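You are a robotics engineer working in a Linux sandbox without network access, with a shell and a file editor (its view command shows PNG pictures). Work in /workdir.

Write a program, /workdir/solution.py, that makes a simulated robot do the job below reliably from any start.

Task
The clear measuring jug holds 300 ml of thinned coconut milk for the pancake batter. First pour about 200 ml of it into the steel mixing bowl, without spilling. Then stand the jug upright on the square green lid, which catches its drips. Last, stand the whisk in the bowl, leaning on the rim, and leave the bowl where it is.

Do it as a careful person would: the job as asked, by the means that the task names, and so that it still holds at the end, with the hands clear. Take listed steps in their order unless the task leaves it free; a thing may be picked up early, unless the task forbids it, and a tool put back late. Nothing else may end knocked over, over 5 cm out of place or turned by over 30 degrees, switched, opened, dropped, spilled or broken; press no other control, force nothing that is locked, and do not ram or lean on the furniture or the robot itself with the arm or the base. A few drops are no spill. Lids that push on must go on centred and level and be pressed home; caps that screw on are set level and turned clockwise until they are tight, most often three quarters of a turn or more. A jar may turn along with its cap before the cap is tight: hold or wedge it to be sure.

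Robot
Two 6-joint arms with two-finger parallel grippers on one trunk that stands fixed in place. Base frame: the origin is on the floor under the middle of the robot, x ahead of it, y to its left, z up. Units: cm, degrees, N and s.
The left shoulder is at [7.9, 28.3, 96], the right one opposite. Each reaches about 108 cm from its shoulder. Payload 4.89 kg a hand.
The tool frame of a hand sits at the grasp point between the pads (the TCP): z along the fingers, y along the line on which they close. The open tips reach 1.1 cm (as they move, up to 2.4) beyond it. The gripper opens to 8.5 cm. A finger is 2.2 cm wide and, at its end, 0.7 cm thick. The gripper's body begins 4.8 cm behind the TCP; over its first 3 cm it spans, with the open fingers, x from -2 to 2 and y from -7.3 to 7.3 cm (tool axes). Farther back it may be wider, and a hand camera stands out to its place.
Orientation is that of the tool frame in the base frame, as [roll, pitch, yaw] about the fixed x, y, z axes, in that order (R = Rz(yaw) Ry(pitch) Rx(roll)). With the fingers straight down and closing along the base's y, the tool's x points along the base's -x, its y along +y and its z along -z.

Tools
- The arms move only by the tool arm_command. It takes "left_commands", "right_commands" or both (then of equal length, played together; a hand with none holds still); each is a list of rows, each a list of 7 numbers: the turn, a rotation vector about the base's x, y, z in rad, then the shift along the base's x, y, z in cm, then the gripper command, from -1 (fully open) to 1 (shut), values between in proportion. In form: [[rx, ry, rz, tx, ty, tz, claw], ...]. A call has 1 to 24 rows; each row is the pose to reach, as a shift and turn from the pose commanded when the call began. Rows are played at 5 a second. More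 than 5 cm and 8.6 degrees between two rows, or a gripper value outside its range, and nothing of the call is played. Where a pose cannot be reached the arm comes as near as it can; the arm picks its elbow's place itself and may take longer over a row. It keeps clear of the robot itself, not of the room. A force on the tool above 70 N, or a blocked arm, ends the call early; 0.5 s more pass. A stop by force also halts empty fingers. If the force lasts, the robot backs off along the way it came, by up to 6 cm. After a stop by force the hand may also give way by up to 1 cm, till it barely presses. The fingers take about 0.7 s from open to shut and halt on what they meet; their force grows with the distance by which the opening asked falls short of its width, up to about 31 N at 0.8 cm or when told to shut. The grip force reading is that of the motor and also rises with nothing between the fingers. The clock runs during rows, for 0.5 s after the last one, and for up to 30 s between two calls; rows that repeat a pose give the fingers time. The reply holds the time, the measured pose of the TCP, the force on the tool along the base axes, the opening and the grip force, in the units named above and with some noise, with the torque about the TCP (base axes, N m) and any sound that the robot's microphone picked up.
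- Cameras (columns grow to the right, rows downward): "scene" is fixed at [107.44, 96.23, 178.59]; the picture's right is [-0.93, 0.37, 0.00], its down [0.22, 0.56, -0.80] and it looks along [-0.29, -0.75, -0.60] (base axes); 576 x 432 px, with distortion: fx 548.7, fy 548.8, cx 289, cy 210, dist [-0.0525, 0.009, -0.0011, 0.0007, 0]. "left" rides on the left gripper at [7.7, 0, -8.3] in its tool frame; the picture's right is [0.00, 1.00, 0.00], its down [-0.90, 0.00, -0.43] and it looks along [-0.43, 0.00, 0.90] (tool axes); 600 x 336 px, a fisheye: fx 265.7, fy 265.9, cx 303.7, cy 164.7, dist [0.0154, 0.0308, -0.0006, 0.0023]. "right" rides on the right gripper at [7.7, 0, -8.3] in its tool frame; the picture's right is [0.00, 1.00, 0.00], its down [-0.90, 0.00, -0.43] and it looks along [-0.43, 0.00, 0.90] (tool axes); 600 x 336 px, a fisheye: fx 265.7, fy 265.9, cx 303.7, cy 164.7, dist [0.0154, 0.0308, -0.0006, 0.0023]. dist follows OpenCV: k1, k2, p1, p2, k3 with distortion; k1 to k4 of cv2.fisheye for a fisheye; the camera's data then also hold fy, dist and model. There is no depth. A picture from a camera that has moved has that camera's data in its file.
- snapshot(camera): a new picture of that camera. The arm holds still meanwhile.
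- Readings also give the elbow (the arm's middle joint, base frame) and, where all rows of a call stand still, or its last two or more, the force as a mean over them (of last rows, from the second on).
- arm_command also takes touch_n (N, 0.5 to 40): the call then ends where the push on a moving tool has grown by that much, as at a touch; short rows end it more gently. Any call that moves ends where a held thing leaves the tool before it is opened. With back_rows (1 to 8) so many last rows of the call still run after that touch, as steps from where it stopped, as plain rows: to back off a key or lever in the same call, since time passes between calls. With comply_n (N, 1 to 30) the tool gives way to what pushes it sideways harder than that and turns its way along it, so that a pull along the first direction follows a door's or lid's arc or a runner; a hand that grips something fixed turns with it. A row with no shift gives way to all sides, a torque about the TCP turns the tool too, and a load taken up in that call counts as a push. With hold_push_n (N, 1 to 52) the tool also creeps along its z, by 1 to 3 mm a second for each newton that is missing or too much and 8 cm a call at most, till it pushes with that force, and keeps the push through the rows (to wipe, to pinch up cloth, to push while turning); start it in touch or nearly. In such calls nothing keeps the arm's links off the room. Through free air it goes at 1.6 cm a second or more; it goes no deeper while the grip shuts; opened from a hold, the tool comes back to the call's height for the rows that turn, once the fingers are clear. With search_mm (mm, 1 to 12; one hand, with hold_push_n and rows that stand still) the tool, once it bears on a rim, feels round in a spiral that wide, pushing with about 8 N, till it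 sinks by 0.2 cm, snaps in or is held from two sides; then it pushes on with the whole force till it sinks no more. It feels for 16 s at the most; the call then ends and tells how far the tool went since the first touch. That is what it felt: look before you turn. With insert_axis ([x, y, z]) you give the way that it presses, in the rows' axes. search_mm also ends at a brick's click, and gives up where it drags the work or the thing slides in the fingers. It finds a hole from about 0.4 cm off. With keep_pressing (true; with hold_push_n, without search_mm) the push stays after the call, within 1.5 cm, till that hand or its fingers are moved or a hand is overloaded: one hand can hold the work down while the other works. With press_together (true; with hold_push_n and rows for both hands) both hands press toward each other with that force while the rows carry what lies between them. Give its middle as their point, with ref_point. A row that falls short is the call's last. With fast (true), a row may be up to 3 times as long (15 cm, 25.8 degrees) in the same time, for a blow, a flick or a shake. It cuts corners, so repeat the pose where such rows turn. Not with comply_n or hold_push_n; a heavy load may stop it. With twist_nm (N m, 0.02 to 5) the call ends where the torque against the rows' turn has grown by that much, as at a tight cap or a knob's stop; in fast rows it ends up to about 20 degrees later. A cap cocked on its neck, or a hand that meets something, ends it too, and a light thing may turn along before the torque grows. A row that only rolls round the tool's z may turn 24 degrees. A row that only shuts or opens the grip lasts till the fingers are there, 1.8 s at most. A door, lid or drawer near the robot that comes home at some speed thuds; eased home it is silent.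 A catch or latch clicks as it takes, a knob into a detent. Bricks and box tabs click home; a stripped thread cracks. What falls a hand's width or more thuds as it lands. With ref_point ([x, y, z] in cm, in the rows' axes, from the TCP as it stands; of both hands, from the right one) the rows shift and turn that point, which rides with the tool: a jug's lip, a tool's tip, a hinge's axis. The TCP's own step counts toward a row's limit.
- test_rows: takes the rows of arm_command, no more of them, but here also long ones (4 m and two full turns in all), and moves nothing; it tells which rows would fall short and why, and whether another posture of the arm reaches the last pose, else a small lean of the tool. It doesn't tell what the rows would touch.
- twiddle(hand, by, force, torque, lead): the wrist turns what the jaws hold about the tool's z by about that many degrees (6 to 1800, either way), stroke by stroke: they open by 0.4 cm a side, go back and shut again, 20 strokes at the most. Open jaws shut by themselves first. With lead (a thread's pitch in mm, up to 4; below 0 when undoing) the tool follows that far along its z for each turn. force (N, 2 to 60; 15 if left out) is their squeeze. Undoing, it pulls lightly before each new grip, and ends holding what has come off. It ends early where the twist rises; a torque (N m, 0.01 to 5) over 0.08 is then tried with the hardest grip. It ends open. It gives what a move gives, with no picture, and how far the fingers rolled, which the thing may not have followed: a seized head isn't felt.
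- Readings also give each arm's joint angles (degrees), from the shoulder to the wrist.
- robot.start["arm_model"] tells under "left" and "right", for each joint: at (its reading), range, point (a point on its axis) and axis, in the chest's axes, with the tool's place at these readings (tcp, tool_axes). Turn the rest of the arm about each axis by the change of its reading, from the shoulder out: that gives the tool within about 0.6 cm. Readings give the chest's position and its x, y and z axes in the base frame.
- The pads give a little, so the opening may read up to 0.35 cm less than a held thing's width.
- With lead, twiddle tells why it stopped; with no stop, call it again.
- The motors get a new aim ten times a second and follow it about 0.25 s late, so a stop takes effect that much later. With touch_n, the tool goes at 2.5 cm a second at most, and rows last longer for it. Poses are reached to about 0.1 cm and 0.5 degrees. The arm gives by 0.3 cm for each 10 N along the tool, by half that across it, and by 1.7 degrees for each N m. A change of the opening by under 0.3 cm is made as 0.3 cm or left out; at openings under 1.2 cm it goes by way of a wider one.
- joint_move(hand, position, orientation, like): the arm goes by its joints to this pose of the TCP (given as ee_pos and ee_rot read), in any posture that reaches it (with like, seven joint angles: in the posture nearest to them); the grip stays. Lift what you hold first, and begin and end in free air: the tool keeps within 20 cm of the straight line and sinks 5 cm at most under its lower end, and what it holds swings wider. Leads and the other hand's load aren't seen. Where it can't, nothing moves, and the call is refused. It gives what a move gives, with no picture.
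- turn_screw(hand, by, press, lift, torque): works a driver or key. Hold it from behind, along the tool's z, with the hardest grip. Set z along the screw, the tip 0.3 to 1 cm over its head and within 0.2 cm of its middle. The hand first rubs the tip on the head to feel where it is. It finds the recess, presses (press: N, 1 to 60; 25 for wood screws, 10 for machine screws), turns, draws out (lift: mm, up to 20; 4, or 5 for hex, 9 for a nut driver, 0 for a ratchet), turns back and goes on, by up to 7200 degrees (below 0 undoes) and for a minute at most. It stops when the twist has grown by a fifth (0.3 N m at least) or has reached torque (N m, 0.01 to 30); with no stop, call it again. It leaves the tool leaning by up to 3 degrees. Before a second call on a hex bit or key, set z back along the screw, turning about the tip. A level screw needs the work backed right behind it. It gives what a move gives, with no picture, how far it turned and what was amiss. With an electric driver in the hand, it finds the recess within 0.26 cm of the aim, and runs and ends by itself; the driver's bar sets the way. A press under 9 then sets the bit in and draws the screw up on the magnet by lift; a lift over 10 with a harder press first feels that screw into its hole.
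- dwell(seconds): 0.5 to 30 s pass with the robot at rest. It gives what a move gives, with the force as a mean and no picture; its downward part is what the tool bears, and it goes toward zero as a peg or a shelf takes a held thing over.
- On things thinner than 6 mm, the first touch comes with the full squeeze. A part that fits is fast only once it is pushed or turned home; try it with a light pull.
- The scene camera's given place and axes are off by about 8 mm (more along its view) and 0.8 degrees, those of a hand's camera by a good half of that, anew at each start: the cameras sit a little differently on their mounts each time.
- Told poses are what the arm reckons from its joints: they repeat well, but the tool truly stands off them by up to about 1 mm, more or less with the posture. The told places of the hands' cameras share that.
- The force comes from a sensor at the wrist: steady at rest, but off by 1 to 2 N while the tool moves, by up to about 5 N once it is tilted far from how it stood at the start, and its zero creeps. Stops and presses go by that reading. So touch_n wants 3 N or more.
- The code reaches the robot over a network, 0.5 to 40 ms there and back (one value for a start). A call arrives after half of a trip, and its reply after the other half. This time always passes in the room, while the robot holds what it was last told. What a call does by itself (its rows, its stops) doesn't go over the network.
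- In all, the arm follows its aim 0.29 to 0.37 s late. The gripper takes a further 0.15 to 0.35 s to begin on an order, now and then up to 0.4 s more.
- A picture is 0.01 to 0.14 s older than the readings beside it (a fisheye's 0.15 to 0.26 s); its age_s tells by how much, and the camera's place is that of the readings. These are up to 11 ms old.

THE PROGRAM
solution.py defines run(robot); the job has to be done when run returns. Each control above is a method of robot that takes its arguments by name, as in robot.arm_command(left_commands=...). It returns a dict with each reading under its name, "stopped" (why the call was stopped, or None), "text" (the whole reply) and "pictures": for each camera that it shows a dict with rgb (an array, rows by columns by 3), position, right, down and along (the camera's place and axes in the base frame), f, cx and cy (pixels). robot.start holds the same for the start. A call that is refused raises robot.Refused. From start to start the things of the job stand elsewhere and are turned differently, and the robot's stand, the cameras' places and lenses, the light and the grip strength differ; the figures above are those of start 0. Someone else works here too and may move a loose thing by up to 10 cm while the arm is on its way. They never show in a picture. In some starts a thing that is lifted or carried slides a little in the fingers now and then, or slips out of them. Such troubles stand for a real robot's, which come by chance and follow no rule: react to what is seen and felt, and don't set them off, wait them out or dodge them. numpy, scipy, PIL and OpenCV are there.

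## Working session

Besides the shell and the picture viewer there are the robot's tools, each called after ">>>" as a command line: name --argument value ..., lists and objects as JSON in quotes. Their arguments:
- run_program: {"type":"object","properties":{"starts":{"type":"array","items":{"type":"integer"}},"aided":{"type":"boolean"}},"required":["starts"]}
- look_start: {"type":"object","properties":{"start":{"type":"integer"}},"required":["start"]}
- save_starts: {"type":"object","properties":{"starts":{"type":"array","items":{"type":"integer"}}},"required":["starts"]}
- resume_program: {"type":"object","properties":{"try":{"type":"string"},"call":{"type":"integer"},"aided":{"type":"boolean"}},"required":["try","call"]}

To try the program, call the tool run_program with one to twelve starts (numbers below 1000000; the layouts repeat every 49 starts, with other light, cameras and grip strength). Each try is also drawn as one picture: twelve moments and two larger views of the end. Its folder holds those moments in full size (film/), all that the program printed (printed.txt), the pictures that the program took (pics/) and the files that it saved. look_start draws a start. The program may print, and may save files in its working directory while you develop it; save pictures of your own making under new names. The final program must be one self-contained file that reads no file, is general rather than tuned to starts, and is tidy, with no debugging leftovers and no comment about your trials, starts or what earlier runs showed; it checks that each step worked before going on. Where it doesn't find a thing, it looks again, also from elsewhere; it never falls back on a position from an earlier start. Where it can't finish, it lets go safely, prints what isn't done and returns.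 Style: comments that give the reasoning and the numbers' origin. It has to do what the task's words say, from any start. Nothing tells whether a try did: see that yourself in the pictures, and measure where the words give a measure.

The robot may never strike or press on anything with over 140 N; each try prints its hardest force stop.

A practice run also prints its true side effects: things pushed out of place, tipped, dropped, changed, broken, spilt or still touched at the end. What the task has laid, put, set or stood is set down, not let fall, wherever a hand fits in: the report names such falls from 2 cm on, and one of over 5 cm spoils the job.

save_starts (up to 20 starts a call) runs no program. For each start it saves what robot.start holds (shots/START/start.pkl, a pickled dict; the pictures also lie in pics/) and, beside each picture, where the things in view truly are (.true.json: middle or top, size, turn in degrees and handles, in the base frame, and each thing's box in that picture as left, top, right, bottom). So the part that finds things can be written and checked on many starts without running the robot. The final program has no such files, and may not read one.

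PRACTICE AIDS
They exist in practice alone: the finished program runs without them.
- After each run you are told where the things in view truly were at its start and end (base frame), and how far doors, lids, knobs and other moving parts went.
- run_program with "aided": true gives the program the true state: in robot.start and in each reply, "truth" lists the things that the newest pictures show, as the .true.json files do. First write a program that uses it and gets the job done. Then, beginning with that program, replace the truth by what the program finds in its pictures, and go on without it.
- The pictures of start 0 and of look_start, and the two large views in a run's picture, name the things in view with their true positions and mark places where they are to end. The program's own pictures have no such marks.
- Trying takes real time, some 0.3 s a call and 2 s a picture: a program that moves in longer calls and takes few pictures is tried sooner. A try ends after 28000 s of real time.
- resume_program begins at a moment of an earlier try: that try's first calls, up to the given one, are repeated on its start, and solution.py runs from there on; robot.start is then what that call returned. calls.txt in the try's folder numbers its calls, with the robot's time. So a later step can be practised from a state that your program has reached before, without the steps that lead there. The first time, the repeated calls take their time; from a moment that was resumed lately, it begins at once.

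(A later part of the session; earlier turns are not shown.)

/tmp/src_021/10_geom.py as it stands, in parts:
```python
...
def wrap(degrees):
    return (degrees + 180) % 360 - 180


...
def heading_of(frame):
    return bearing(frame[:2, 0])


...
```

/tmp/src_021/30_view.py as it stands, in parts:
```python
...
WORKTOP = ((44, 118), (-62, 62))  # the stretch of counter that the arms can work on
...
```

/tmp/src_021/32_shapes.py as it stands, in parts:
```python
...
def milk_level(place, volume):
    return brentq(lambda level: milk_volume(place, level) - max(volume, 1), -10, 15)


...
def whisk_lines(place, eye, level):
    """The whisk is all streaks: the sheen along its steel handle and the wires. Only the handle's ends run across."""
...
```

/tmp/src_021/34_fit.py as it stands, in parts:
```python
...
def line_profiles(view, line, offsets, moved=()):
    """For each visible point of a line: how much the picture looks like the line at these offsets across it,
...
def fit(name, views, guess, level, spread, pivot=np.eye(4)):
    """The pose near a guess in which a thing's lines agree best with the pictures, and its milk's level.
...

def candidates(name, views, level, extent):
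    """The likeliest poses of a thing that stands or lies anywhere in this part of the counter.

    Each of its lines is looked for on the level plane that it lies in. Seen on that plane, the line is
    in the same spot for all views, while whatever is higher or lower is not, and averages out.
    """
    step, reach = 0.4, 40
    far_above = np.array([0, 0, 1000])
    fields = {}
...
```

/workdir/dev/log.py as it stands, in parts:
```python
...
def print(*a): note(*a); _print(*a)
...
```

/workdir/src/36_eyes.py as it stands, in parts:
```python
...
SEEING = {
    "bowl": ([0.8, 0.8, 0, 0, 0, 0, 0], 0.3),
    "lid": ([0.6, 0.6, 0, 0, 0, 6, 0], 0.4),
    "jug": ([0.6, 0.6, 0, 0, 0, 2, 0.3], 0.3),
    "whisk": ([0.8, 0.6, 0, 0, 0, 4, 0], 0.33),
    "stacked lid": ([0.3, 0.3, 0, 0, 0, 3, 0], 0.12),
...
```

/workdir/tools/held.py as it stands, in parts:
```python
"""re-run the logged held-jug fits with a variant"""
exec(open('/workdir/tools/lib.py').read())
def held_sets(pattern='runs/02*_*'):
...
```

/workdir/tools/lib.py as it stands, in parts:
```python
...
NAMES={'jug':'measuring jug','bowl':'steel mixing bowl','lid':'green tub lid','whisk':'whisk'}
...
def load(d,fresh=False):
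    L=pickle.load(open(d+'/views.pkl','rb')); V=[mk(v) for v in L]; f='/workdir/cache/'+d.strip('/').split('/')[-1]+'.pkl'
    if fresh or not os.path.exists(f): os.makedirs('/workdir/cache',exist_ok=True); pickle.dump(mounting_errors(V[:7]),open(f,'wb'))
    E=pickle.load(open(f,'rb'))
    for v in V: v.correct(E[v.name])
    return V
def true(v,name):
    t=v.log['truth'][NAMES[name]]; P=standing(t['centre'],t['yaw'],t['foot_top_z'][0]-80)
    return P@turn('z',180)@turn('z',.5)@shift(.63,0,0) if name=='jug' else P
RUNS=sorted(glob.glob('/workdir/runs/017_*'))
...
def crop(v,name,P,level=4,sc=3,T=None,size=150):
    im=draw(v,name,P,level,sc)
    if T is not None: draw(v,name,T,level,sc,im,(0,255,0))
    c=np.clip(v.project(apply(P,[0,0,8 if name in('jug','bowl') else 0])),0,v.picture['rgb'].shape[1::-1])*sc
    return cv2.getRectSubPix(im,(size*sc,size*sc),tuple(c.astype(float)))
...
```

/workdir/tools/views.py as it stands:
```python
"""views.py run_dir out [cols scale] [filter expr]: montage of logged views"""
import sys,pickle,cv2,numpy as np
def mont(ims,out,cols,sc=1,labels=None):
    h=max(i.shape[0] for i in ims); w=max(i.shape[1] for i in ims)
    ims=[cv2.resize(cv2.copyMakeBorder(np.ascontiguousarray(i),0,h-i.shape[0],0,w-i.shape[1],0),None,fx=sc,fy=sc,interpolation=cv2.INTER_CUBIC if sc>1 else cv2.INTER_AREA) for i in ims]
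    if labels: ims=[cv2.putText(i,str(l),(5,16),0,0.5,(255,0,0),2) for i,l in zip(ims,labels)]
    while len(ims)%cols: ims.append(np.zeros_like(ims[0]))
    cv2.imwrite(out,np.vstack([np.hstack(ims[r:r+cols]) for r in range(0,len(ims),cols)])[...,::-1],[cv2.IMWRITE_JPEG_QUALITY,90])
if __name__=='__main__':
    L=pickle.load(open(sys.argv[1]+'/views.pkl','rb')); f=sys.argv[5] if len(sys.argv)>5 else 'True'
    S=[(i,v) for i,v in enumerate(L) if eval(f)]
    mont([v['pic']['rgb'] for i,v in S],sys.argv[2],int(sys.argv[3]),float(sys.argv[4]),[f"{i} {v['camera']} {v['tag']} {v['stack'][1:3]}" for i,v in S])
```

>>> run_program --starts '[52,56,58,63,69,74,78,82]' --aided true

```text
start 52: the program ran to its end; ended at 409 s after 243 calls; force stops 0; side effects: none; picture: runs/026_start52/film.png
truly, at the start (base frame, cm): measuring jug middle [86.3, -10.1, 86.3], turned -177.0 degrees; steel mixing bowl middle [93.2, 25.1, 85.7], turned 139.0 degrees; green tub lid middle [66.0, -4.9, 80.5], turned -95.0 degrees; whisk middle [61.5, 17.6, 82.7], turned 75.0 degrees; mixing bowl top [93.2, 25.1, 80.4], turned 139.0 degrees
truly, at the end (base frame, cm): measuring jug middle [66.4, -5.4, 87.0], turned -73.0 degrees; steel mixing bowl middle [93.2, 25.1, 85.7], turned 139.0 degrees; green tub lid middle [66.1, -4.9, 80.5], turned -95.0 degrees; whisk middle [97.3, 20.9, 90.1], turned 135.0 degrees; mixing bowl top [93.2, 25.1, 80.4], turned 139.0 degrees
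Trouble: the left arm stopped: stopped in row 5 (left hand): the held thing left the tool; the commanded pose is now the measured one.
Done, with 198 ml poured.
time 408.7 cpu 86 calls 243

start 56: the program ran to its end; ended at 347 s after 207 calls; force stops 0; side effects: none; picture: runs/026_start56/film.png
truly, at the start (base frame, cm): measuring jug middle [94.3, 6.0, 86.3], turned -178.0 degrees; steel mixing bowl middle [91.5, 39.5, 85.7], turned 46.0 degrees; green tub lid middle [64.1, -35.6, 80.5], turned 100.0 degrees; whisk middle [58.9, 12.2, 82.7], turned -61.0 degrees; mixing bowl top [91.5, 39.5, 80.4], turned 46.0 degrees
truly, at the end (base frame, cm): measuring jug middle [63.3, -35.5, 87.0], turned 163.0 degrees; steel mixing bowl middle [91.5, 39.5, 85.7], turned 46.0 degrees; green tub lid middle [64.1, -35.6, 80.5], turned 100.0 degrees; whisk middle [93.2, 44.9, 90.2], turned -107.0 degrees; mixing bowl top [91.5, 39.5, 80.4], turned 46.0 degrees
truly, parts that move: kitchen scale tare button slides from 0 (shut) to 2 (open) mm: -0 at the start, -0 to -0 on the way, -0 at the end
Done, with 202 ml poured.
time 346.7 cpu 69 calls 207

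start 58: the program ran to its end; ended at 911 s after 427 calls; force stops 0; side effects: none; picture: runs/026_start58/film.png
truly, at the start (base frame, cm): measuring jug middle [83.8, 3.1, 86.3], turned -87.0 degrees; steel mixing bowl middle [89.2, 36.9, 85.7], turned -123.0 degrees; green tub lid middle [56.1, -25.0, 80.5], turned -91.0 degrees; whisk middle [54.1, 16.1, 82.7], turned 108.0 degrees; mixing bowl top [89.2, 36.9, 80.4], turned -123.0 degrees
truly, at the end (base frame, cm): measuring jug middle [55.6, -25.5, 87.0], turned -136.0 degrees; steel mixing bowl middle [89.2, 36.9, 85.7], turned -123.0 degrees; green tub lid middle [56.1, -25.0, 80.5], turned -91.0 degrees; whisk middle [54.1, 16.1, 82.7], turned 108.0 degrees; mixing bowl top [89.2, 36.9, 80.4], turned -123.0 degrees
Trouble: neither arm can take the jug there.
Trouble: neither arm can take the jug there.
Trouble: neither arm can take the jug there.
Trouble: neither arm can take the jug there.
Trouble: neither arm can take the jug there.
Trouble: neither arm can take the jug there.
Trouble: neither arm can take the jug there.
Trouble: neither arm can take the jug there.
Trouble: neither arm can take the jug there.
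Trouble: neither arm can take the jug there.
Trouble: neither arm can take the jug there.
Not done: standing the jug on the lid; standing the whisk in the bowl.
time 910.9 cpu 280 calls 427

start 63: the program ran to its end; ended at 417 s after 241 calls; force stops 0; side effects: none; picture: runs/026_start63/film.png
truly, at the start (base frame, cm): measuring jug middle [91.2, -18.5, 86.3], turned 53.0 degrees; steel mixing bowl middle [84.9, 38.2, 85.7], turned 129.0 degrees; green tub lid middle [63.9, -25.3, 80.5], turned 151.0 degrees; whisk middle [80.1, 12.2, 82.7], turned 22.0 degrees; mixing bowl top [84.9, 38.2, 80.4], turned 129.0 degrees
truly, at the end (base frame, cm): measuring jug middle [63.2, -25.6, 87.0], turned -163.0 degrees; steel mixing bowl middle [84.6, 38.8, 85.7], turned 127.0 degrees; green tub lid middle [63.9, -25.4, 80.5], turned 151.0 degrees; whisk middle [86.1, 33.3, 90.1], turned 105.0 degrees; mixing bowl top [84.6, 38.8, 80.4], turned 127.0 degrees
truly, parts that move: kitchen scale tare button slides from 0 (shut) to 2 (open) mm: -0 at the start, -0 to -0 on the way, -0 at the end
   MOVED steel mixing bowl [84.9, 38.2, 85.7] [84.6, 38.8, 85.7]
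Done, with 199 ml poured.
time 417.0 cpu 73 calls 241

start 69: the program ran to its end; ended at 344 s after 200 calls; force stops 0; side effects: none; picture: runs/026_start69/film.png
truly, at the start (base frame, cm): measuring jug middle [85.0, -13.3, 86.3], turned 158.0 degrees; steel mixing bowl middle [88.4, 43.7, 85.7], turned 114.0 degrees; green tub lid middle [60.2, -25.9, 80.5], turned -153.0 degrees; whisk middle [62.6, 18.3, 82.7], turned -73.0 degrees; mixing bowl top [88.4, 43.7, 80.4], turned 114.0 degrees
truly, at the end (base frame, cm): measuring jug middle [59.6, -25.7, 87.0], turned 163.0 degrees; steel mixing bowl middle [88.4, 43.7, 85.7], turned 114.0 degrees; green tub lid middle [60.2, -25.9, 80.5], turned -153.0 degrees; whisk middle [88.6, 49.3, 90.1], turned -89.0 degrees; mixing bowl top [88.4, 43.7, 80.4], turned 114.0 degrees
truly, parts that move: kitchen scale tare button slides from 0 (shut) to 2 (open) mm: -0 at the start, -0 to -0 on the way, -0 at the end; cooker oven dial turns from 0 (shut) to 260 (open) degrees: 0 at the start, 0 to 0 on the way, 0 at the end
Done, with 203 ml poured.
time 344.3 cpu 71 calls 200

start 74: the program ran to its end; ended at 890 s after 416 calls; force stops 0; side effects: none; picture: runs/026_start74/film.png
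truly, at the start (base frame, cm): measuring jug middle [83.0, -4.4, 86.3], turned -176.0 degrees; steel mixing bowl middle [84.1, 31.4, 85.7], turned -50.0 degrees; green tub lid middle [71.2, -24.9, 80.5], turned 29.0 degrees; whisk middle [59.6, -1.1, 82.7], turned -74.0 degrees; mixing bowl top [84.1, 31.4, 80.4], turned -50.0 degrees
truly, at the end (base frame, cm): measuring jug middle [70.6, -25.2, 87.0], turned -163.0 degrees; steel mixing bowl middle [84.1, 31.4, 85.7], turned -50.0 degrees; green tub lid middle [71.2, -24.9, 80.5], turned 29.0 degrees; whisk middle [59.6, -1.1, 82.7], turned -74.0 degrees; mixing bowl top [84.1, 31.4, 80.4], turned -50.0 degrees
truly, parts that move: kitchen scale tare button slides from 0 (shut) to 2 (open) mm: -0 at the start, -0 to -0 on the way, -0 at the end
Trouble: neither arm can take the jug there.
Trouble: neither arm can take the jug there.
Trouble: neither arm can take the jug there.
Trouble: neither arm can take the jug there.
Trouble: neither arm can take the jug there.
Trouble: neither arm can take the jug there.
Trouble: neither arm can take the jug there.
Trouble: neither arm can take the jug there.
Trouble: neither arm can take the jug there.
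Trouble: neither arm can take the jug there.
Trouble: neither arm can take the jug there.
Not done: standing the jug on the lid; standing the whisk in the bowl.
time 889.7 cpu 275 calls 416

start 78: the program ran to its end; ended at 433 s after 243 calls; force stops 0; side effects: none; picture: runs/026_start78/film.png
truly, at the start (base frame, cm): measuring jug middle [88.2, -9.1, 86.3], turned 69.0 degrees; steel mixing bowl middle [89.9, 41.1, 85.7], turned 98.0 degrees; green tub lid middle [64.9, -20.4, 80.5], turned -41.0 degrees; whisk middle [66.5, 20.6, 82.7], turned 102.0 degrees
truly, at the end (base frame, cm): measuring jug middle [65.6, -20.1, 87.0], turned 30.0 degrees; steel mixing bowl middle [89.9, 41.1, 85.7], turned 98.0 degrees; green tub lid middle [64.9, -20.4, 80.5], turned -41.0 degrees; whisk middle [92.6, 35.9, 90.0], turned 118.0 degrees; mixing bowl top [89.9, 41.1, 80.4], turned 98.0 degrees
Trouble: the left arm cannot take the whisk there.
Done, with 202 ml poured.
time 433.1 cpu 85 calls 243

start 82: the program ran to its end; ended at 335 s after 200 calls; force stops 0; side effects: none; picture: runs/026_start82/film.png
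truly, at the start (base frame, cm): measuring jug middle [80.6, -11.2, 86.3], turned 155.0 degrees; steel mixing bowl middle [80.4, 17.8, 85.7], turned -90.0 degrees; green tub lid middle [58.1, -38.6, 80.5], turned -111.0 degrees; whisk middle [61.9, -7.4, 82.7], turned 94.0 degrees; mixing bowl top [80.4, 17.8, 80.4], turned -90.0 degrees
truly, at the end (base frame, cm): measuring jug middle [57.6, -38.2, 87.0], turned 148.0 degrees; steel mixing bowl middle [80.4, 17.8, 85.7], turned -90.0 degrees; green tub lid middle [58.1, -38.6, 80.5], turned -111.0 degrees; whisk middle [83.3, 12.7, 90.1], turned 119.0 degrees; mixing bowl top [80.4, 17.8, 80.4], turned -90.0 degrees
Done, with 196 ml poured.
time 334.5 cpu 72 calls 200
```

```bash
cd /workdir; for s in 58 74; do grep -A22 "SHOVE lid" runs/026_start$s/log.txt | cut -c1-130; echo; done; grep -A24 "SHOVE whisk" runs/026_start78/log.txt | cut -c1-130
```

```text
SHOVE lid 2 260
  125 see lid v32+3 0.92 err [-0.11  0.12  0.05] h+1 tilt 0.0/0
  125 see lid v32+3 0.92 err [-0.08  0.14  0.05] h-0 tilt 0.0/0
  130 see lid v35+3 0.92 err [-0.08  0.14  0.05] h-0 tilt 0.0/0
  130 see lid v35+3 0.92 err [-0.07  0.13  0.05] h-1 tilt 0.0/0
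  135 held jug v38 0.63 err [-0.05  0.1   0.03] h+1 tilt 2.1/1 was 0.0 slid -0.2 w0.68 89ml exp 100 F [0.3, 0.8, -2.4]
   stop 137 stopped in row 7 (left hand): the force on the tool changed by as much [0.4, 0.2, -1.7] [-1.2, -0.4, -0.3]
  143 see stacked jug v39+3 0.51 err [-0.07  0.25 -0.27] h+0 tilt 1.3/0 87ml
  143 see stacked lid v39+3 0.38 err [-0.07  0.13  0.05] h+2 tilt 0.0/0
SHOVE whisk 3 111
  150 see whisk v42+3 0.30 NO err [-1.81  2.88  0.  ] h+8 tilt 0.0/0
  150 see whisk v42+3 0.40 err [-0.02 -0.07  0.  ] h+4 tilt 0.0/0
  175 see bowl v45+7 0.66 err [-0.07 -0.18  0.  ] h+0 tilt 0.0/0
  175 see lid v45+7 0.40 NO err [ 61.68 -25.85   0.05] h-21 tilt 0.0/0
  175 see lid v45+7 0.44 err [ 62.72 -26.39   0.05] h+13 tilt 0.0/0
  175 see jug v45+7 0.40 err [-0.25  0.14 -0.75] h-3 tilt 0.0/0 125ml
  175 see jug v45+7 0.40 err [-0.26  0.14 -0.75] h-4 tilt 0.0/0 125ml
  175 see whisk v45+7 0.53 err [ 0.1  -0.02  0.  ] h+2 tilt 0.0/0
Trouble: neither arm can take the jug there.
  200 see bowl v52+7 0.67 err [-0.07 -0.17  0.  ] h+0 tilt 0.0/0
  200 see lid v52+7 0.42 err [ 61.72 -25.79   0.05] h-22 tilt 0.0/0
  200 see jug v52+7 0.40 err [-0.25  0.14 -0.75] h-3 tilt 0.0/0 126ml
  200 see jug v52+7 0.39 err [-0.25  0.14 -0.75] h-4 tilt 0.0/0 126ml

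SHOVE lid 3 276
  114 see lid v31+3 0.90 err [ 0.08 -0.1   0.05] h+1 tilt 0.0/0
  114 see lid v31+3 0.92 err [0.03 0.02 0.05] h+1 tilt 0.0/0
  119 see lid v34+3 1.08 err [ 0.02 -0.03  0.05] h+0 tilt 0.0/0
  119 see lid v34+3 1.08 err [ 0.03 -0.03  0.05] h-0 tilt 0.0/0
  124 held jug v37 0.53 err [-0.01  0.14 -0.24] h-3 tilt 1.4/1 was 0.0 slid 0.1 w0.6 116ml exp 108 F [-0.8, 0.6, -2.5]
   stop 126 stopped in row 9 (left hand): the force on the tool changed by as much [-0.3, 0.4, -1.8] [-1.5, 0.0, -2.1]
  132 see stacked jug v38+3 0.54 err [-0.01  0.16  0.05] h-4 tilt 1.7/0 100ml
  132 see stacked lid v38+3 0.41 err [ 0.03 -0.05  0.05] h-0 tilt 0.0/0
SHOVE whisk 5 347
  138 see whisk v41+3 0.17 NO err [ 3.92 -4.29  0.  ] h+1 tilt 0.0/0
  138 see whisk v41+3 0.30 NO err [-0.35  0.86  0.  ] h-3 tilt 0.0/0
  164 see bowl v44+7 0.72 err [-0.04 -0.14  0.  ] h+0 tilt 0.0/0
  164 see lid v44+7 0.44 err [ 47.   -31.07   0.05] h+41 tilt 0.0/0
  164 see jug v44+7 0.51 err [ 0.44  0.65 -0.75] h-82 tilt 0.0/0 140ml
  164 see jug v44+7 0.50 err [ 0.08 -0.05 -0.75] h-3 tilt 0.0/0 141ml
  164 see whisk v44+7 0.49 err [-0.02  0.01  0.  ] h+0 tilt 0.0/0
Trouble: neither arm can take the jug there.
  189 see bowl v51+7 0.71 err [-0.04 -0.14  0.  ] h+0 tilt 0.0/0
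  189 see lid v51+7 0.45 err [ 47.   -31.13   0.05] h+42 tilt 0.0/0
  189 see jug v51+7 0.50 err [ 0.43  0.64 -0.75] h-82 tilt 0.0/0 141ml
  189 see jug v51+7 0.49 err [ 0.08 -0.07 -0.75] h-3 tilt 0.0/0 142ml
  189 see whisk v51+7 0.47 err [-0.05 -0.06  0.  ] h+0 tilt 0.0/0

SHOVE whisk 3 6
  142 see whisk v41+3 0.30 NO err [0.79 0.22 0.  ] h+7 tilt 0.0/0
  142 see whisk v41+3 0.34 err [1.14 0.03 0.  ] h-7 tilt 0.0/0
  167 see bowl v44+7 0.77 err [ 0.09 -0.02  0.  ] h+0 tilt 0.0/0
  167 see stacked lid v44+7 0.38 err [0.06 0.05 0.05] h+1 tilt 0.0/0
  167 see stacked jug v44+7 0.62 err [-0.03  0.05 -0.08] h+1 tilt 1.3/0 97ml
  167 see stacked jug v44+7 0.62 err [-0.02  0.07 -0.01] h+1 tilt 1.4/0 94ml
  167 see whisk v44+7 0.50 err [ 0.21 -0.04  0.  ] h+1 tilt 0.0/0
  174 see whisk v51+3 0.42 err [0.51 0.01 0.  ] h-0 tilt 0.0/0
  174 see whisk v51+3 0.42 err [0.52 0.   0.  ] h-0 tilt 0.0/0
SHOVE bowl 7 314
Trouble: the left arm cannot take the whisk there.
  212 see bowl v54+7 0.76 err [0.07 0.   0.  ] h+0 tilt 0.0/0
  212 see stacked lid v54+7 0.38 err [0.06 0.06 0.05] h+1 tilt 0.0/0
  212 see stacked jug v54+7 0.62 err [-0.02  0.05 -0.07] h+1 tilt 1.4/0 97ml
  212 see stacked jug v54+7 0.62 err [-0.02  0.07 -0.01] h+1 tilt 1.5/0 94ml
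  212 see whisk v54+7 0.51 err [ 0.14 -0.04  0.  ] h+1 tilt 0.0/0
  219 see whisk v61+3 0.42 err [ 0.58 -0.07  0.  ] h-0 tilt 0.0/0
  219 see whisk v61+3 0.41 err [ 0.6  -0.07  0.  ] h-1 tilt 0.0/0
  230 see bowl v64+3 0.71 err [ 0.14 -0.12  0.  ] h+0 tilt 0.0/0
  230 see bowl v64+3 0.72 err [ 0.14 -0.13  0.  ] h+0 tilt 0.0/0
  241 see bowl v67+3 0.61 err [ 0.26 -0.35  0.  ] h+0 tilt 0.0/0
  241 see bowl v67+3 0.61 err [ 0.23 -0.32  0.  ] h+0 tilt 0.0/0
  241 see leaning whisk v67+3 0.31 err [0.26 0.14 0.42] h+1 tilt 43.5/39
Done, with 202 ml poured.
```

```bash
cd /workdir; for s in 52 56 58 63 69 74 78 82; do echo "== $s"; grep -A2 "SHOVE" runs/026_start$s/log.txt | cut -c1-100 | grep -v "^--"; done | awk '/SHOVE/{printf "\n%s",$0;next} /==/{printf "\n%s",$0;next} {$1="";$2=""; printf " |%s",$0}' | sed 's/tilt [0-9./]*//g; s/ v[0-9+]*//g'; echo; grep -h "tipped" runs/026_*/log.txt | awk '{print $(NF-6)}' | tr '\n' ' '
```

```text
== 52
SHOVE jug 7 163 |  jug 0.01 NO err [-5.33 1.16 -0.05] h-13  324ml |  jug 0.57 err [-0. 0.09 -0.05] h+1  306ml
SHOVE bowl 3 78 |  bowl 0.53 err [-0.03 -0.19 0. ] h+0  |  bowl 0.52 err [-0.03 -0.21 0. ] h+0 
SHOVE lid 7 356 |  lid 0.08 NO err [ 6.33 -0.08 0.05] h+12  |  lid 1.13 err [-0.02 -0.06 0.05] h+0 
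SHOVE whisk 2 343 |  whisk 0.22 NO err [ 1.25 -2.74 0. ] h+1  |  whisk 0.32 NO err [ 0.03 -1.19 0. ] h+0 
SHOVE bowl 2 49 |  bowl 0.69 err [-0.02 0.01 0. ] h+0  |  bowl 0.70 err [-0.03 -0.02 0. ] h+0 
== 56
SHOVE jug 3 145 |  jug 0.29 NO err [-0.67 0.2 -0.05] h-4  342ml |  jug 0.47 err [-0.02 0.12 -0.05] h+1  304ml
SHOVE bowl 3 84 |  bowl 0.54 err [-0.13 -0.01 0. ] h+0  |  bowl 0.56 err [-0.07 -0.09 0. ] h+0 
SHOVE lid 5 54 |  lid -0.03 NO err [3.28 4.85 0.05] h-1  |  lid 1.09 err [0.03 0.17 0.05] h-0 
SHOVE whisk 7 235 |  whisk 0.14 NO err [-4.61 -4.45 0. ] h-20  |  whisk 0.41 err [-0.09 0.1 0. ] h+1 
SHOVE bowl 3 265 |  bowl 0.67 err [ 0.03 -0.1 0. ] h+0  |  bowl 0.68 err [0.08 0.03 0. ] h+0 
== 58
SHOVE jug 10 326 |  jug 0.03 NO err [ 8.13 -5.36 -0.05] h-4  297ml |  jug 0.49 err [-0.01 -0.16 -0.05] h+1  295ml
SHOVE bowl 3 178 |  bowl 0.59 err [-0.76 -0.55 0. ] h+0  |  bowl 0.86 err [-0.06 -0.17 0. ] h+0 
SHOVE lid 2 260 |  lid 0.92 err [-0.11 0.12 0.05] h+1  |  lid 0.92 err [-0.08 0.14 0.05] h-0 
SHOVE whisk 3 111 |  whisk 0.30 NO err [-1.81 2.88 0. ] h+8  |  whisk 0.40 err [-0.02 -0.07 0. ] h+4 
== 63
SHOVE jug 5 99 |  jug 0.01 NO err [ 0.89 3.96 -0.05] h-7  340ml |  jug 0.46 err [-0.6 0.04 -0.05] h+62  311ml
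SHOVE bowl 2 351 |  bowl 0.82 err [-0.1 0.06 0. ] h+0  |  bowl 0.81 err [-0.09 0.05 0. ] h+0 
SHOVE lid 3 146 |  lid 0.31 NO err [-2.33 1.3 0.05] h-4  |  lid 0.95 err [-0.05 -0.04 0.05] h+1 
SHOVE whisk 2 182 |  whisk 0.44 err [-0.82 -0.51 0. ] h+1  |  whisk 0.47 err [-0.1 -0.17 0. ] h+2 
SHOVE bowl 5 5 |  bowl 0.15 NO err [3.85 0.8 0. ] h+0  |  bowl 0.52 err [-0.09 -0.03 0. ] h+0 
== 69
SHOVE jug 7 59 |  jug 0.03 NO err [ 4.83 6.08 -0.05] h+14  302ml |  jug 0.51 err [ 0.11 -0.01 -0.05] h+0  295ml
SHOVE bowl 3 268 |  bowl 0.58 err [-0.27 -0.55 0. ] h+0  |  bowl 0.63 err [-0.09 -0.23 0. ] h+0 
SHOVE lid 10 199 |  lid -0.00 NO err [-10.01 -3.4 0.05] h-7  |  lid 0.78 err [0.08 0.09 0.05] h-0 
SHOVE whisk 3 307 |  whisk 0.31 NO err [ 1.9 -2.41 0. ] h+6  |  whisk 0.48 err [-0.11 0.01 0. ] h+0 
SHOVE bowl 5 170 |  bowl 0.19 NO err [-4.35 -2.37 0. ] h+0  |  bowl 0.73 err [ 0.06 -0.21 0. ] h+0 
== 74
SHOVE jug 7 145 |  jug 0.02 NO err [-6.88 4.3 -0.05] h-14  324ml |  jug 0.48 err [ 0.06 0.04 -0.05] h+0  302ml
SHOVE bowl 5 29 |  bowl 0.21 NO err [3.21 0.76 0. ] h+0  |  bowl 0.88 err [-0.09 -0.03 0. ] h+0 
SHOVE lid 3 276 |  lid 0.90 err [ 0.08 -0.1 0.05] h+1  |  lid 0.92 err [0.03 0.02 0.05] h+1 
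SHOVE whisk 5 347 |  whisk 0.17 NO err [ 3.92 -4.29 0. ] h+1  |  whisk 0.30 NO err [-0.35 0.86 0. ] h-3 
== 78
SHOVE jug 7 19 |  jug 0.01 NO err [ 5.35 2.03 -0.05] h-2  300ml |  jug 0.49 err [ 0.03 -0.03 -0.05] h+0  303ml
SHOVE bowl 10 350 |  bowl 0.12 NO err [9.56 0.88 0. ] h+0  |  bowl 0.84 err [ 0.05 -0.04 0. ] h+0 
SHOVE lid 5 179 |  lid -0.01 NO err [-3.45 1.75 0.05] h-21  |  lid 1.13 err [0.03 0.09 0.05] h+0 
SHOVE whisk 3 6 |  whisk 0.30 NO err [0.79 0.22 0. ] h+7  |  whisk 0.34 err [1.14 0.03 0. ] h-7 
SHOVE bowl 7 314 |  left arm cannot take the whisk there. |  bowl 0.76 err [0.07 0. 0. ] h+0 
== 82
SHOVE jug 5 51 |  jug 0.03 NO err [ 3.07 4.09 -0.05] h+4  271ml |  jug 0.49 err [ 0.02 0.15 -0.05] h+2  306ml
SHOVE bowl 2 109 |  bowl 0.67 err [-0.08 0.07 0. ] h+0  |  bowl 0.69 err [-0.08 0.07 0. ] h+0 
SHOVE lid 2 251 |  lid 0.71 err [-0.15 0.13 0.05] h+1  |  lid 0.71 err [-0.15 0.12 0.05] h+0 
SHOVE whisk 10 334 |  whisk 0.05 NO err [10.65 -4.43 0. ] h-3  |  whisk 0.48 err [ 0.16 -0.02 0. ] h+2 
SHOVE bowl 2 155 |  bowl 0.75 err [0.03 0.13 0. ] h+0  |  bowl 0.75 err [0.03 0.14 0. ] h+0 
278ml 181ml 117ml 102ml 273ml 176ml 123ml 111ml 98ml 266ml 171ml 115ml 112ml 100ml 286ml 165ml 117ml 101ml 280ml 166ml 118ml 97ml 286ml 170ml 113ml 108ml 280ml 160ml 115ml 98ml 302ml 141ml 117ml 104ml 
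```

```bash
cd /workdir; cat > /tmp/e.py <<'E'
exec(open('/workdir/tools/lib.py').read())
src=open('src/34_fit.py').read(); exec(src[src.index('def candidates'):].replace('[:3]]','[:6]]'))
out=[]
for d in (sorted(glob.glob('runs/02[0-46]_*'))+RUNS)[int(sys.argv[1])::2]:
    V=load(d)[:7]; o=d[5:]
    for n in NAMES:
        lev=milk_level(np.eye(4),300); t=V[-1].log['truth'][NAMES[n]]
        for k,g in enumerate(candidates(n,V,lev,WORKTOP)):
            f=fit(n,V,g,lev,SEEING[n][0]); e=np.linalg.norm(f.place[:2,3]-t['centre'][:2])
            out.append((d,n,k,f.score,e,abs(wrap(heading_of(f.place)-t['yaw'])),*f.place[:2,3]))
pickle.dump(out,open(f'/tmp/e{sys.argv[1]}.pkl','wb'))
E
export OMP_NUM_THREADS=1; time (python3 /tmp/e.py 0 & python3 /tmp/e.py 1; wait); cat > /tmp/f.py <<'E'
import pickle,numpy as np,glob,re,collections
np.set_printoptions(precision=2,suppress=True,linewidth=200)
O=pickle.load(open('/tmp/e0.pkl','rb'))+pickle.load(open('/tmp/e1.pkl','rb'))
for n in ('bowl','lid','jug','whisk'):
    A=[o for o in O if o[1]==n]; ok=lambda o:o[4]<1.6 and (n!='whisk' or o[5]<10)
    first=[o for o in A if o[2]==0]
    print(n,len(first),'first wrong',[(o[0],round(o[3],2)) for o in first if not ok(o)],'true min',np.sort([o[3] for o in first if ok(o)])[:4])
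    print('   false far',[(round(float(o[3]),2),round(o[6]),round(o[7])) for o in sorted((o for o in A if o[4]>8),key=lambda o:-o[3])[:5]])
    print('   false near',[(round(float(o[3]),2),round(float(o[4]),1),round(o[5])) for o in sorted((o for o in A if o[4]<=8 and not ok(o)),key=lambda o:-o[3])[:5]])
    best={}
    for o in A:
        if o[2]<3 and (o[0] not in best or o[3]>best[o[0]][3]): best[o[0]]=o
    print('   best wrong',[o for o in best.values() if not ok(o)])
S=collections.defaultdict(list)
for f in glob.glob('/workdir/runs/02[3-6]*/log.txt')+glob.glob('/workdir/runs/02[01]*/printed.txt'):
    if '024_start68' in f: continue
    for m in re.finditer(r'see ([a-z ]+) v\d+\+(\d) ([-0-9.]+)(?: NO)? err \[([^\]]*)\]',open(f).read()):
        e=np.linalg.norm([float(x) for x in m[4].split()][:2]); S[m[1],m[2],bool(e<1.3)].append(float(m[3]))
for k in sorted(S): print(k,len(S[k]),np.sort(S[k])[:6] if k[2] else np.sort(S[k])[::-1][:6])
E
python3 /tmp/f.py
```

```text
bowl 43 first wrong [] true min [0.65 0.69 0.69 0.71]
   false far [(0.6, 90, -64), (0.6, 82, -60), (0.6, 93, -61), (0.59, 86, -60), (0.57, 85, -60)]
   false near [(0.2, 4.8, 114), (0.12, 6.5, 152)]
   best wrong []
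lid 43 first wrong [] true min [0.89 0.94 0.94 0.95]
   false far [(0.48, 118, -62), (0.47, 119, -62), (0.47, 119, -56), (0.44, 119, -51), (0.44, 118, -56)]
   false near []
   best wrong []
jug 43 first wrong [] true min [0.45 0.46 0.51 0.51]
   false far [(0.22, 116, -58), (0.14, 99, 33), (0.13, 117, -51), (0.12, 81, 36), (0.1, 117, -56)]
   false near []
   best wrong []
whisk 43 first wrong [] true min [0.39 0.39 0.41 0.42]
   false far [(0.72, 83, 62), (0.71, 83, 61), (0.69, 88, 62), (0.69, 83, 56), (0.68, 88, 62)]
   false near [(0.34, 3.5, 169), (0.33, 3.5, 171), (0.33, 1.6, 170), (0.32, 0.5, 179), (0.32, 3.5, 171)]
   best wrong [('runs/021_start50', 'whisk', 2, np.float32(0.6424602), np.float64(55.974556363139506), np.float64(125.69273546697639), np.float64(88.20600776451663), np.float64(55.72811845331987)), ('runs/021_start66', 'whisk', 1, np.float32(0.7229226), np.float64(75.32098199760148), np.float64(138.74636949114804), np.float64(82.59642382138983), np.float64(61.67441499866557)), ('runs/021_start76', 'whisk', 2, np.float32(0.6337172), np.float64(59.28867527039363), np.float64(124.90208545317165), np.float64(92.54208579692899), np.float64(61.425083429652446)), ('runs/026_start74', 'whisk', 2, np.float32(0.7074894), np.float64(66.48138141672078), np.float64(97.32436584816995), np.float64(82.61385975613173), np.float64(61.27095745778324)), ('runs/026_start82', 'whisk', 1, np.float32(0.68943167), np.float64(73.69101890072868), np.float64(94.46180586789444), np.float64(87.86256207275348), np.float64(61.56601798890505)), ('/workdir/runs/017_start21', 'whisk', 1, np.float32(0.65485215), np.float64(60.065626296463954), np.float64(67.2336405183083), np.float64(87.23535137254535), np.float64(56.424962822042275)), ('/workdir/runs/017_start5', 'whisk', 1, np.float32(0.6703174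), np.float64(71.07744054867511), np.float64(158.13682048870942), np.float64(93.46340636314204), np.float64(56.2361562244626)), ('runs/024_start68', 'whisk', 2, np.float32(0.664028), np.float64(54.20955738094374), np.float64(90.14858075148874), np.float64(87.53058809718), np.float64(61.36344382328445)), ('runs/026_start52', 'whisk', 2, np.float32(0.66403407), np.float64(50.957851920656175), np.float64(113.55215626540257), np.float64(87.7386156701816), np.float64(61.28338036461948)), ('/workdir/runs/017_start2', 'whisk', 2, np.float32(0.6735092), np.float64(55.330269302446666), np.float64(117.94066923716014), np.float64(87.42615623864198), np.float64(56.74365763674725)), ('/workdir/runs/017_start46', 'whisk', 2, np.float32(0.6851427), np.float64(61.87507861731597), np.float64(139.01243376386202), np.float64(82.6622127206588), np.float64(55.89169093415083))]
('bowl', '3', False) 4 [0.21 0.19 0.15 0.12]
('bowl', '3', True) 176 [0.5  0.5  0.51 0.51 0.51 0.52]
('bowl', '7', True) 81 [0.52 0.62 0.63 0.65 0.66 0.66]
('held whisk', '3', False) 3 [0.25 0.22 0.2 ]
('held whisk', '3', True) 25 [0.07 0.11 0.14 0.15 0.17 0.18]
('jug', '3', False) 8 [0.35 0.03 0.03 0.03 0.02 0.01]
('jug', '3', True) 138 [0.29 0.33 0.34 0.35 0.38 0.4 ]
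('jug', '7', True) 132 [0.39 0.39 0.39 0.4  0.4  0.4 ]
('leaning whisk', '3', False) 1 [0.35]
('leaning whisk', '3', True) 22 [0.27 0.31 0.31 0.32 0.35 0.35]
('leaning whisk', '7', True) 1 [0.43]
('lid', '3', False) 5 [ 0.31  0.08 -0.   -0.01 -0.03]
('lid', '3', True) 61 [0.71 0.71 0.74 0.74 0.75 0.75]
('lid', '7', False) 23 [0.46 0.46 0.46 0.45 0.45 0.45]
('lid', '7', True) 45 [0.93 0.94 0.94 0.94 0.95 1.  ]
('stacked jug', '3', True) 25 [0.46 0.51 0.51 0.51 0.52 0.52]
('stacked jug', '7', True) 27 [0.52 0.53 0.56 0.56 0.57 0.57]
('stacked lid', '3', True) 25 [0.26 0.29 0.29 0.3  0.31 0.31]
('stacked lid', '7', True) 14 [0.31 0.33 0.35 0.37 0.37 0.38]
('whisk', '3', False) 8 [0.34 0.31 0.3  0.22 0.22 0.17]
('whisk', '3', True) 60 [0.19 0.25 0.27 0.29 0.29 0.29]
('whisk', '7', True) 80 [0.39 0.39 0.39 0.4  0.41 0.42]
real	8m10.244s
user	15m26.867s
sys	0m16.197s
```

```bash
cd /workdir; cat > /tmp/g.py <<'E'
exec(open('/workdir/tools/lib.py').read())
import json
ims=[]
def parts(V,P):
    S=[[line_profiles(v,l,np.linspace(-.6,.6,41))[0][:,20] for l in whisk_lines(P,v.camera[:3,3],0)] for v in V]
    g=lambda idx:np.concatenate([s[i] for s in S for i in idx])
    return f"handle {g(range(4)).mean():.2f} wires {g(range(4,8)).mean():.2f} ends {g([8]).mean():.2f} {g([9]).mean():.2f} tip {np.concatenate([s[i][-4:] for s in S for i in (4,7)]).mean():.2f} n {len(g(range(10)))}"
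for d in ['runs/021_start50','runs/021_start66','runs/021_start76','runs/026_start74','runs/026_start82','runs/024_start68','runs/026_start52']:
    V=load(d)[:7]; t=V[-1].log['truth']['whisk']
    for k,g in enumerate(candidates('whisk',V,0,WORKTOP)):
        f=fit('whisk',V,g,0,SEEING['whisk'][0]); e=np.linalg.norm(f.place[:2,3]-t['centre'][:2])
        print(d[-2:],k,f'{f.score:.2f} off {e:.0f} at',f.place[:2,3].round(),parts(V,f.place))
        if e>8 and f.score>.6 and len(ims)<6: ims+=[crop(V[i],'whisk',f.place,0,2,size=220) for i in (3,5,6)]
mont(ims,'v/a.jpg',3)
R={}
for st in range(49):
    for c in ('scene','left','right'):
        for t in json.load(open(f'shots/{st}/pics/000_{c}.true.json'))['things']:
            if t['name'] in list(NAMES.values())+['kitchen scale']: R.setdefault(t['name'],[]).append(t['centre'][:2])
for k,v in R.items(): print(k,np.min(v,0),np.max(v,0))
E
python3 /tmp/g.py
```

```text
50 0 0.49 off 0 at [59.  8.] handle 0.78 wires 0.33 ends 0.14 0.16 tip 0.39 n 796
50 1 0.30 off 2 at [58.  7.] handle 0.35 wires 0.36 ends -0.10 -0.17 tip 0.25 n 795
50 2 0.64 off 56 at [88. 56.] handle 1.20 wires 0.41 ends 0.43 -0.86 tip 0.03 n 688
66 0 0.49 off 0 at [57. -9.] handle 0.69 wires 0.38 ends 0.11 0.38 tip 0.34 n 811
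66 1 0.72 off 75 at [83. 62.] handle 1.32 wires 0.45 ends 0.24 -1.14 tip 0.03 n 596
66 2 0.27 off 2 at [58. -8.] handle 0.32 wires 0.29 ends 0.16 -0.28 tip -0.01 n 802
76 0 0.45 off 0 at [68.  7.] handle 0.79 wires 0.32 ends 0.04 0.24 tip 0.38 n 800
76 1 0.24 off 1 at [69.  7.] handle 0.23 wires 0.34 ends 0.04 -0.29 tip 0.11 n 844
76 2 0.63 off 59 at [93. 61.] handle 1.20 wires 0.36 ends 0.55 -1.00 tip -0.00 n 480
74 0 0.48 off 0 at [60. -1.] handle 0.78 wires 0.32 ends 0.06 0.02 tip 0.40 n 730
74 1 0.28 off 1 at [61. -1.] handle 0.22 wires 0.39 ends 0.02 -0.30 tip 0.07 n 732
74 2 0.71 off 66 at [83. 61.] handle 1.29 wires 0.41 ends 0.61 -1.18 tip -0.16 n 454
82 0 0.49 off 0 at [62. -7.] handle 0.78 wires 0.28 ends 0.09 0.41 tip 0.42 n 743
82 1 0.69 off 74 at [88. 62.] handle 1.27 wires 0.40 ends 0.63 -1.09 tip -0.00 n 481
82 2 0.21 off 17 at [69.  8.] handle 0.34 wires 0.17 ends -0.11 -0.11 tip 0.06 n 894
68 0 0.51 off 0 at [66. 12.] handle 0.80 wires 0.34 ends 0.23 0.05 tip 0.29 n 848
68 1 0.28 off 1 at [67. 12.] handle 0.28 wires 0.35 ends -0.00 -0.11 tip 0.09 n 834
68 2 0.66 off 54 at [88. 61.] handle 1.25 wires 0.37 ends 0.42 -1.08 tip -0.06 n 494
52 0 0.49 off 0 at [61. 17.] handle 0.78 wires 0.34 ends 0.08 0.10 tip 0.36 n 800
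52 1 0.33 off 2 at [61. 16.] handle 0.40 wires 0.37 ends 0.00 -0.36 tip 0.12 n 746
52 2 0.66 off 51 at [88. 61.] handle 1.30 wires 0.40 ends 0.41 -1.12 tip 0.01 n 621
measuring jug [ 73.8 -25.1] [103.4  21. ]
steel mixing bowl [75.5  8.9] [104.1  48.3]
green tub lid [ 52.5 -47.9] [76.4 -4.9]
whisk [ 51.9 -10.2] [80.1 26.5]
```

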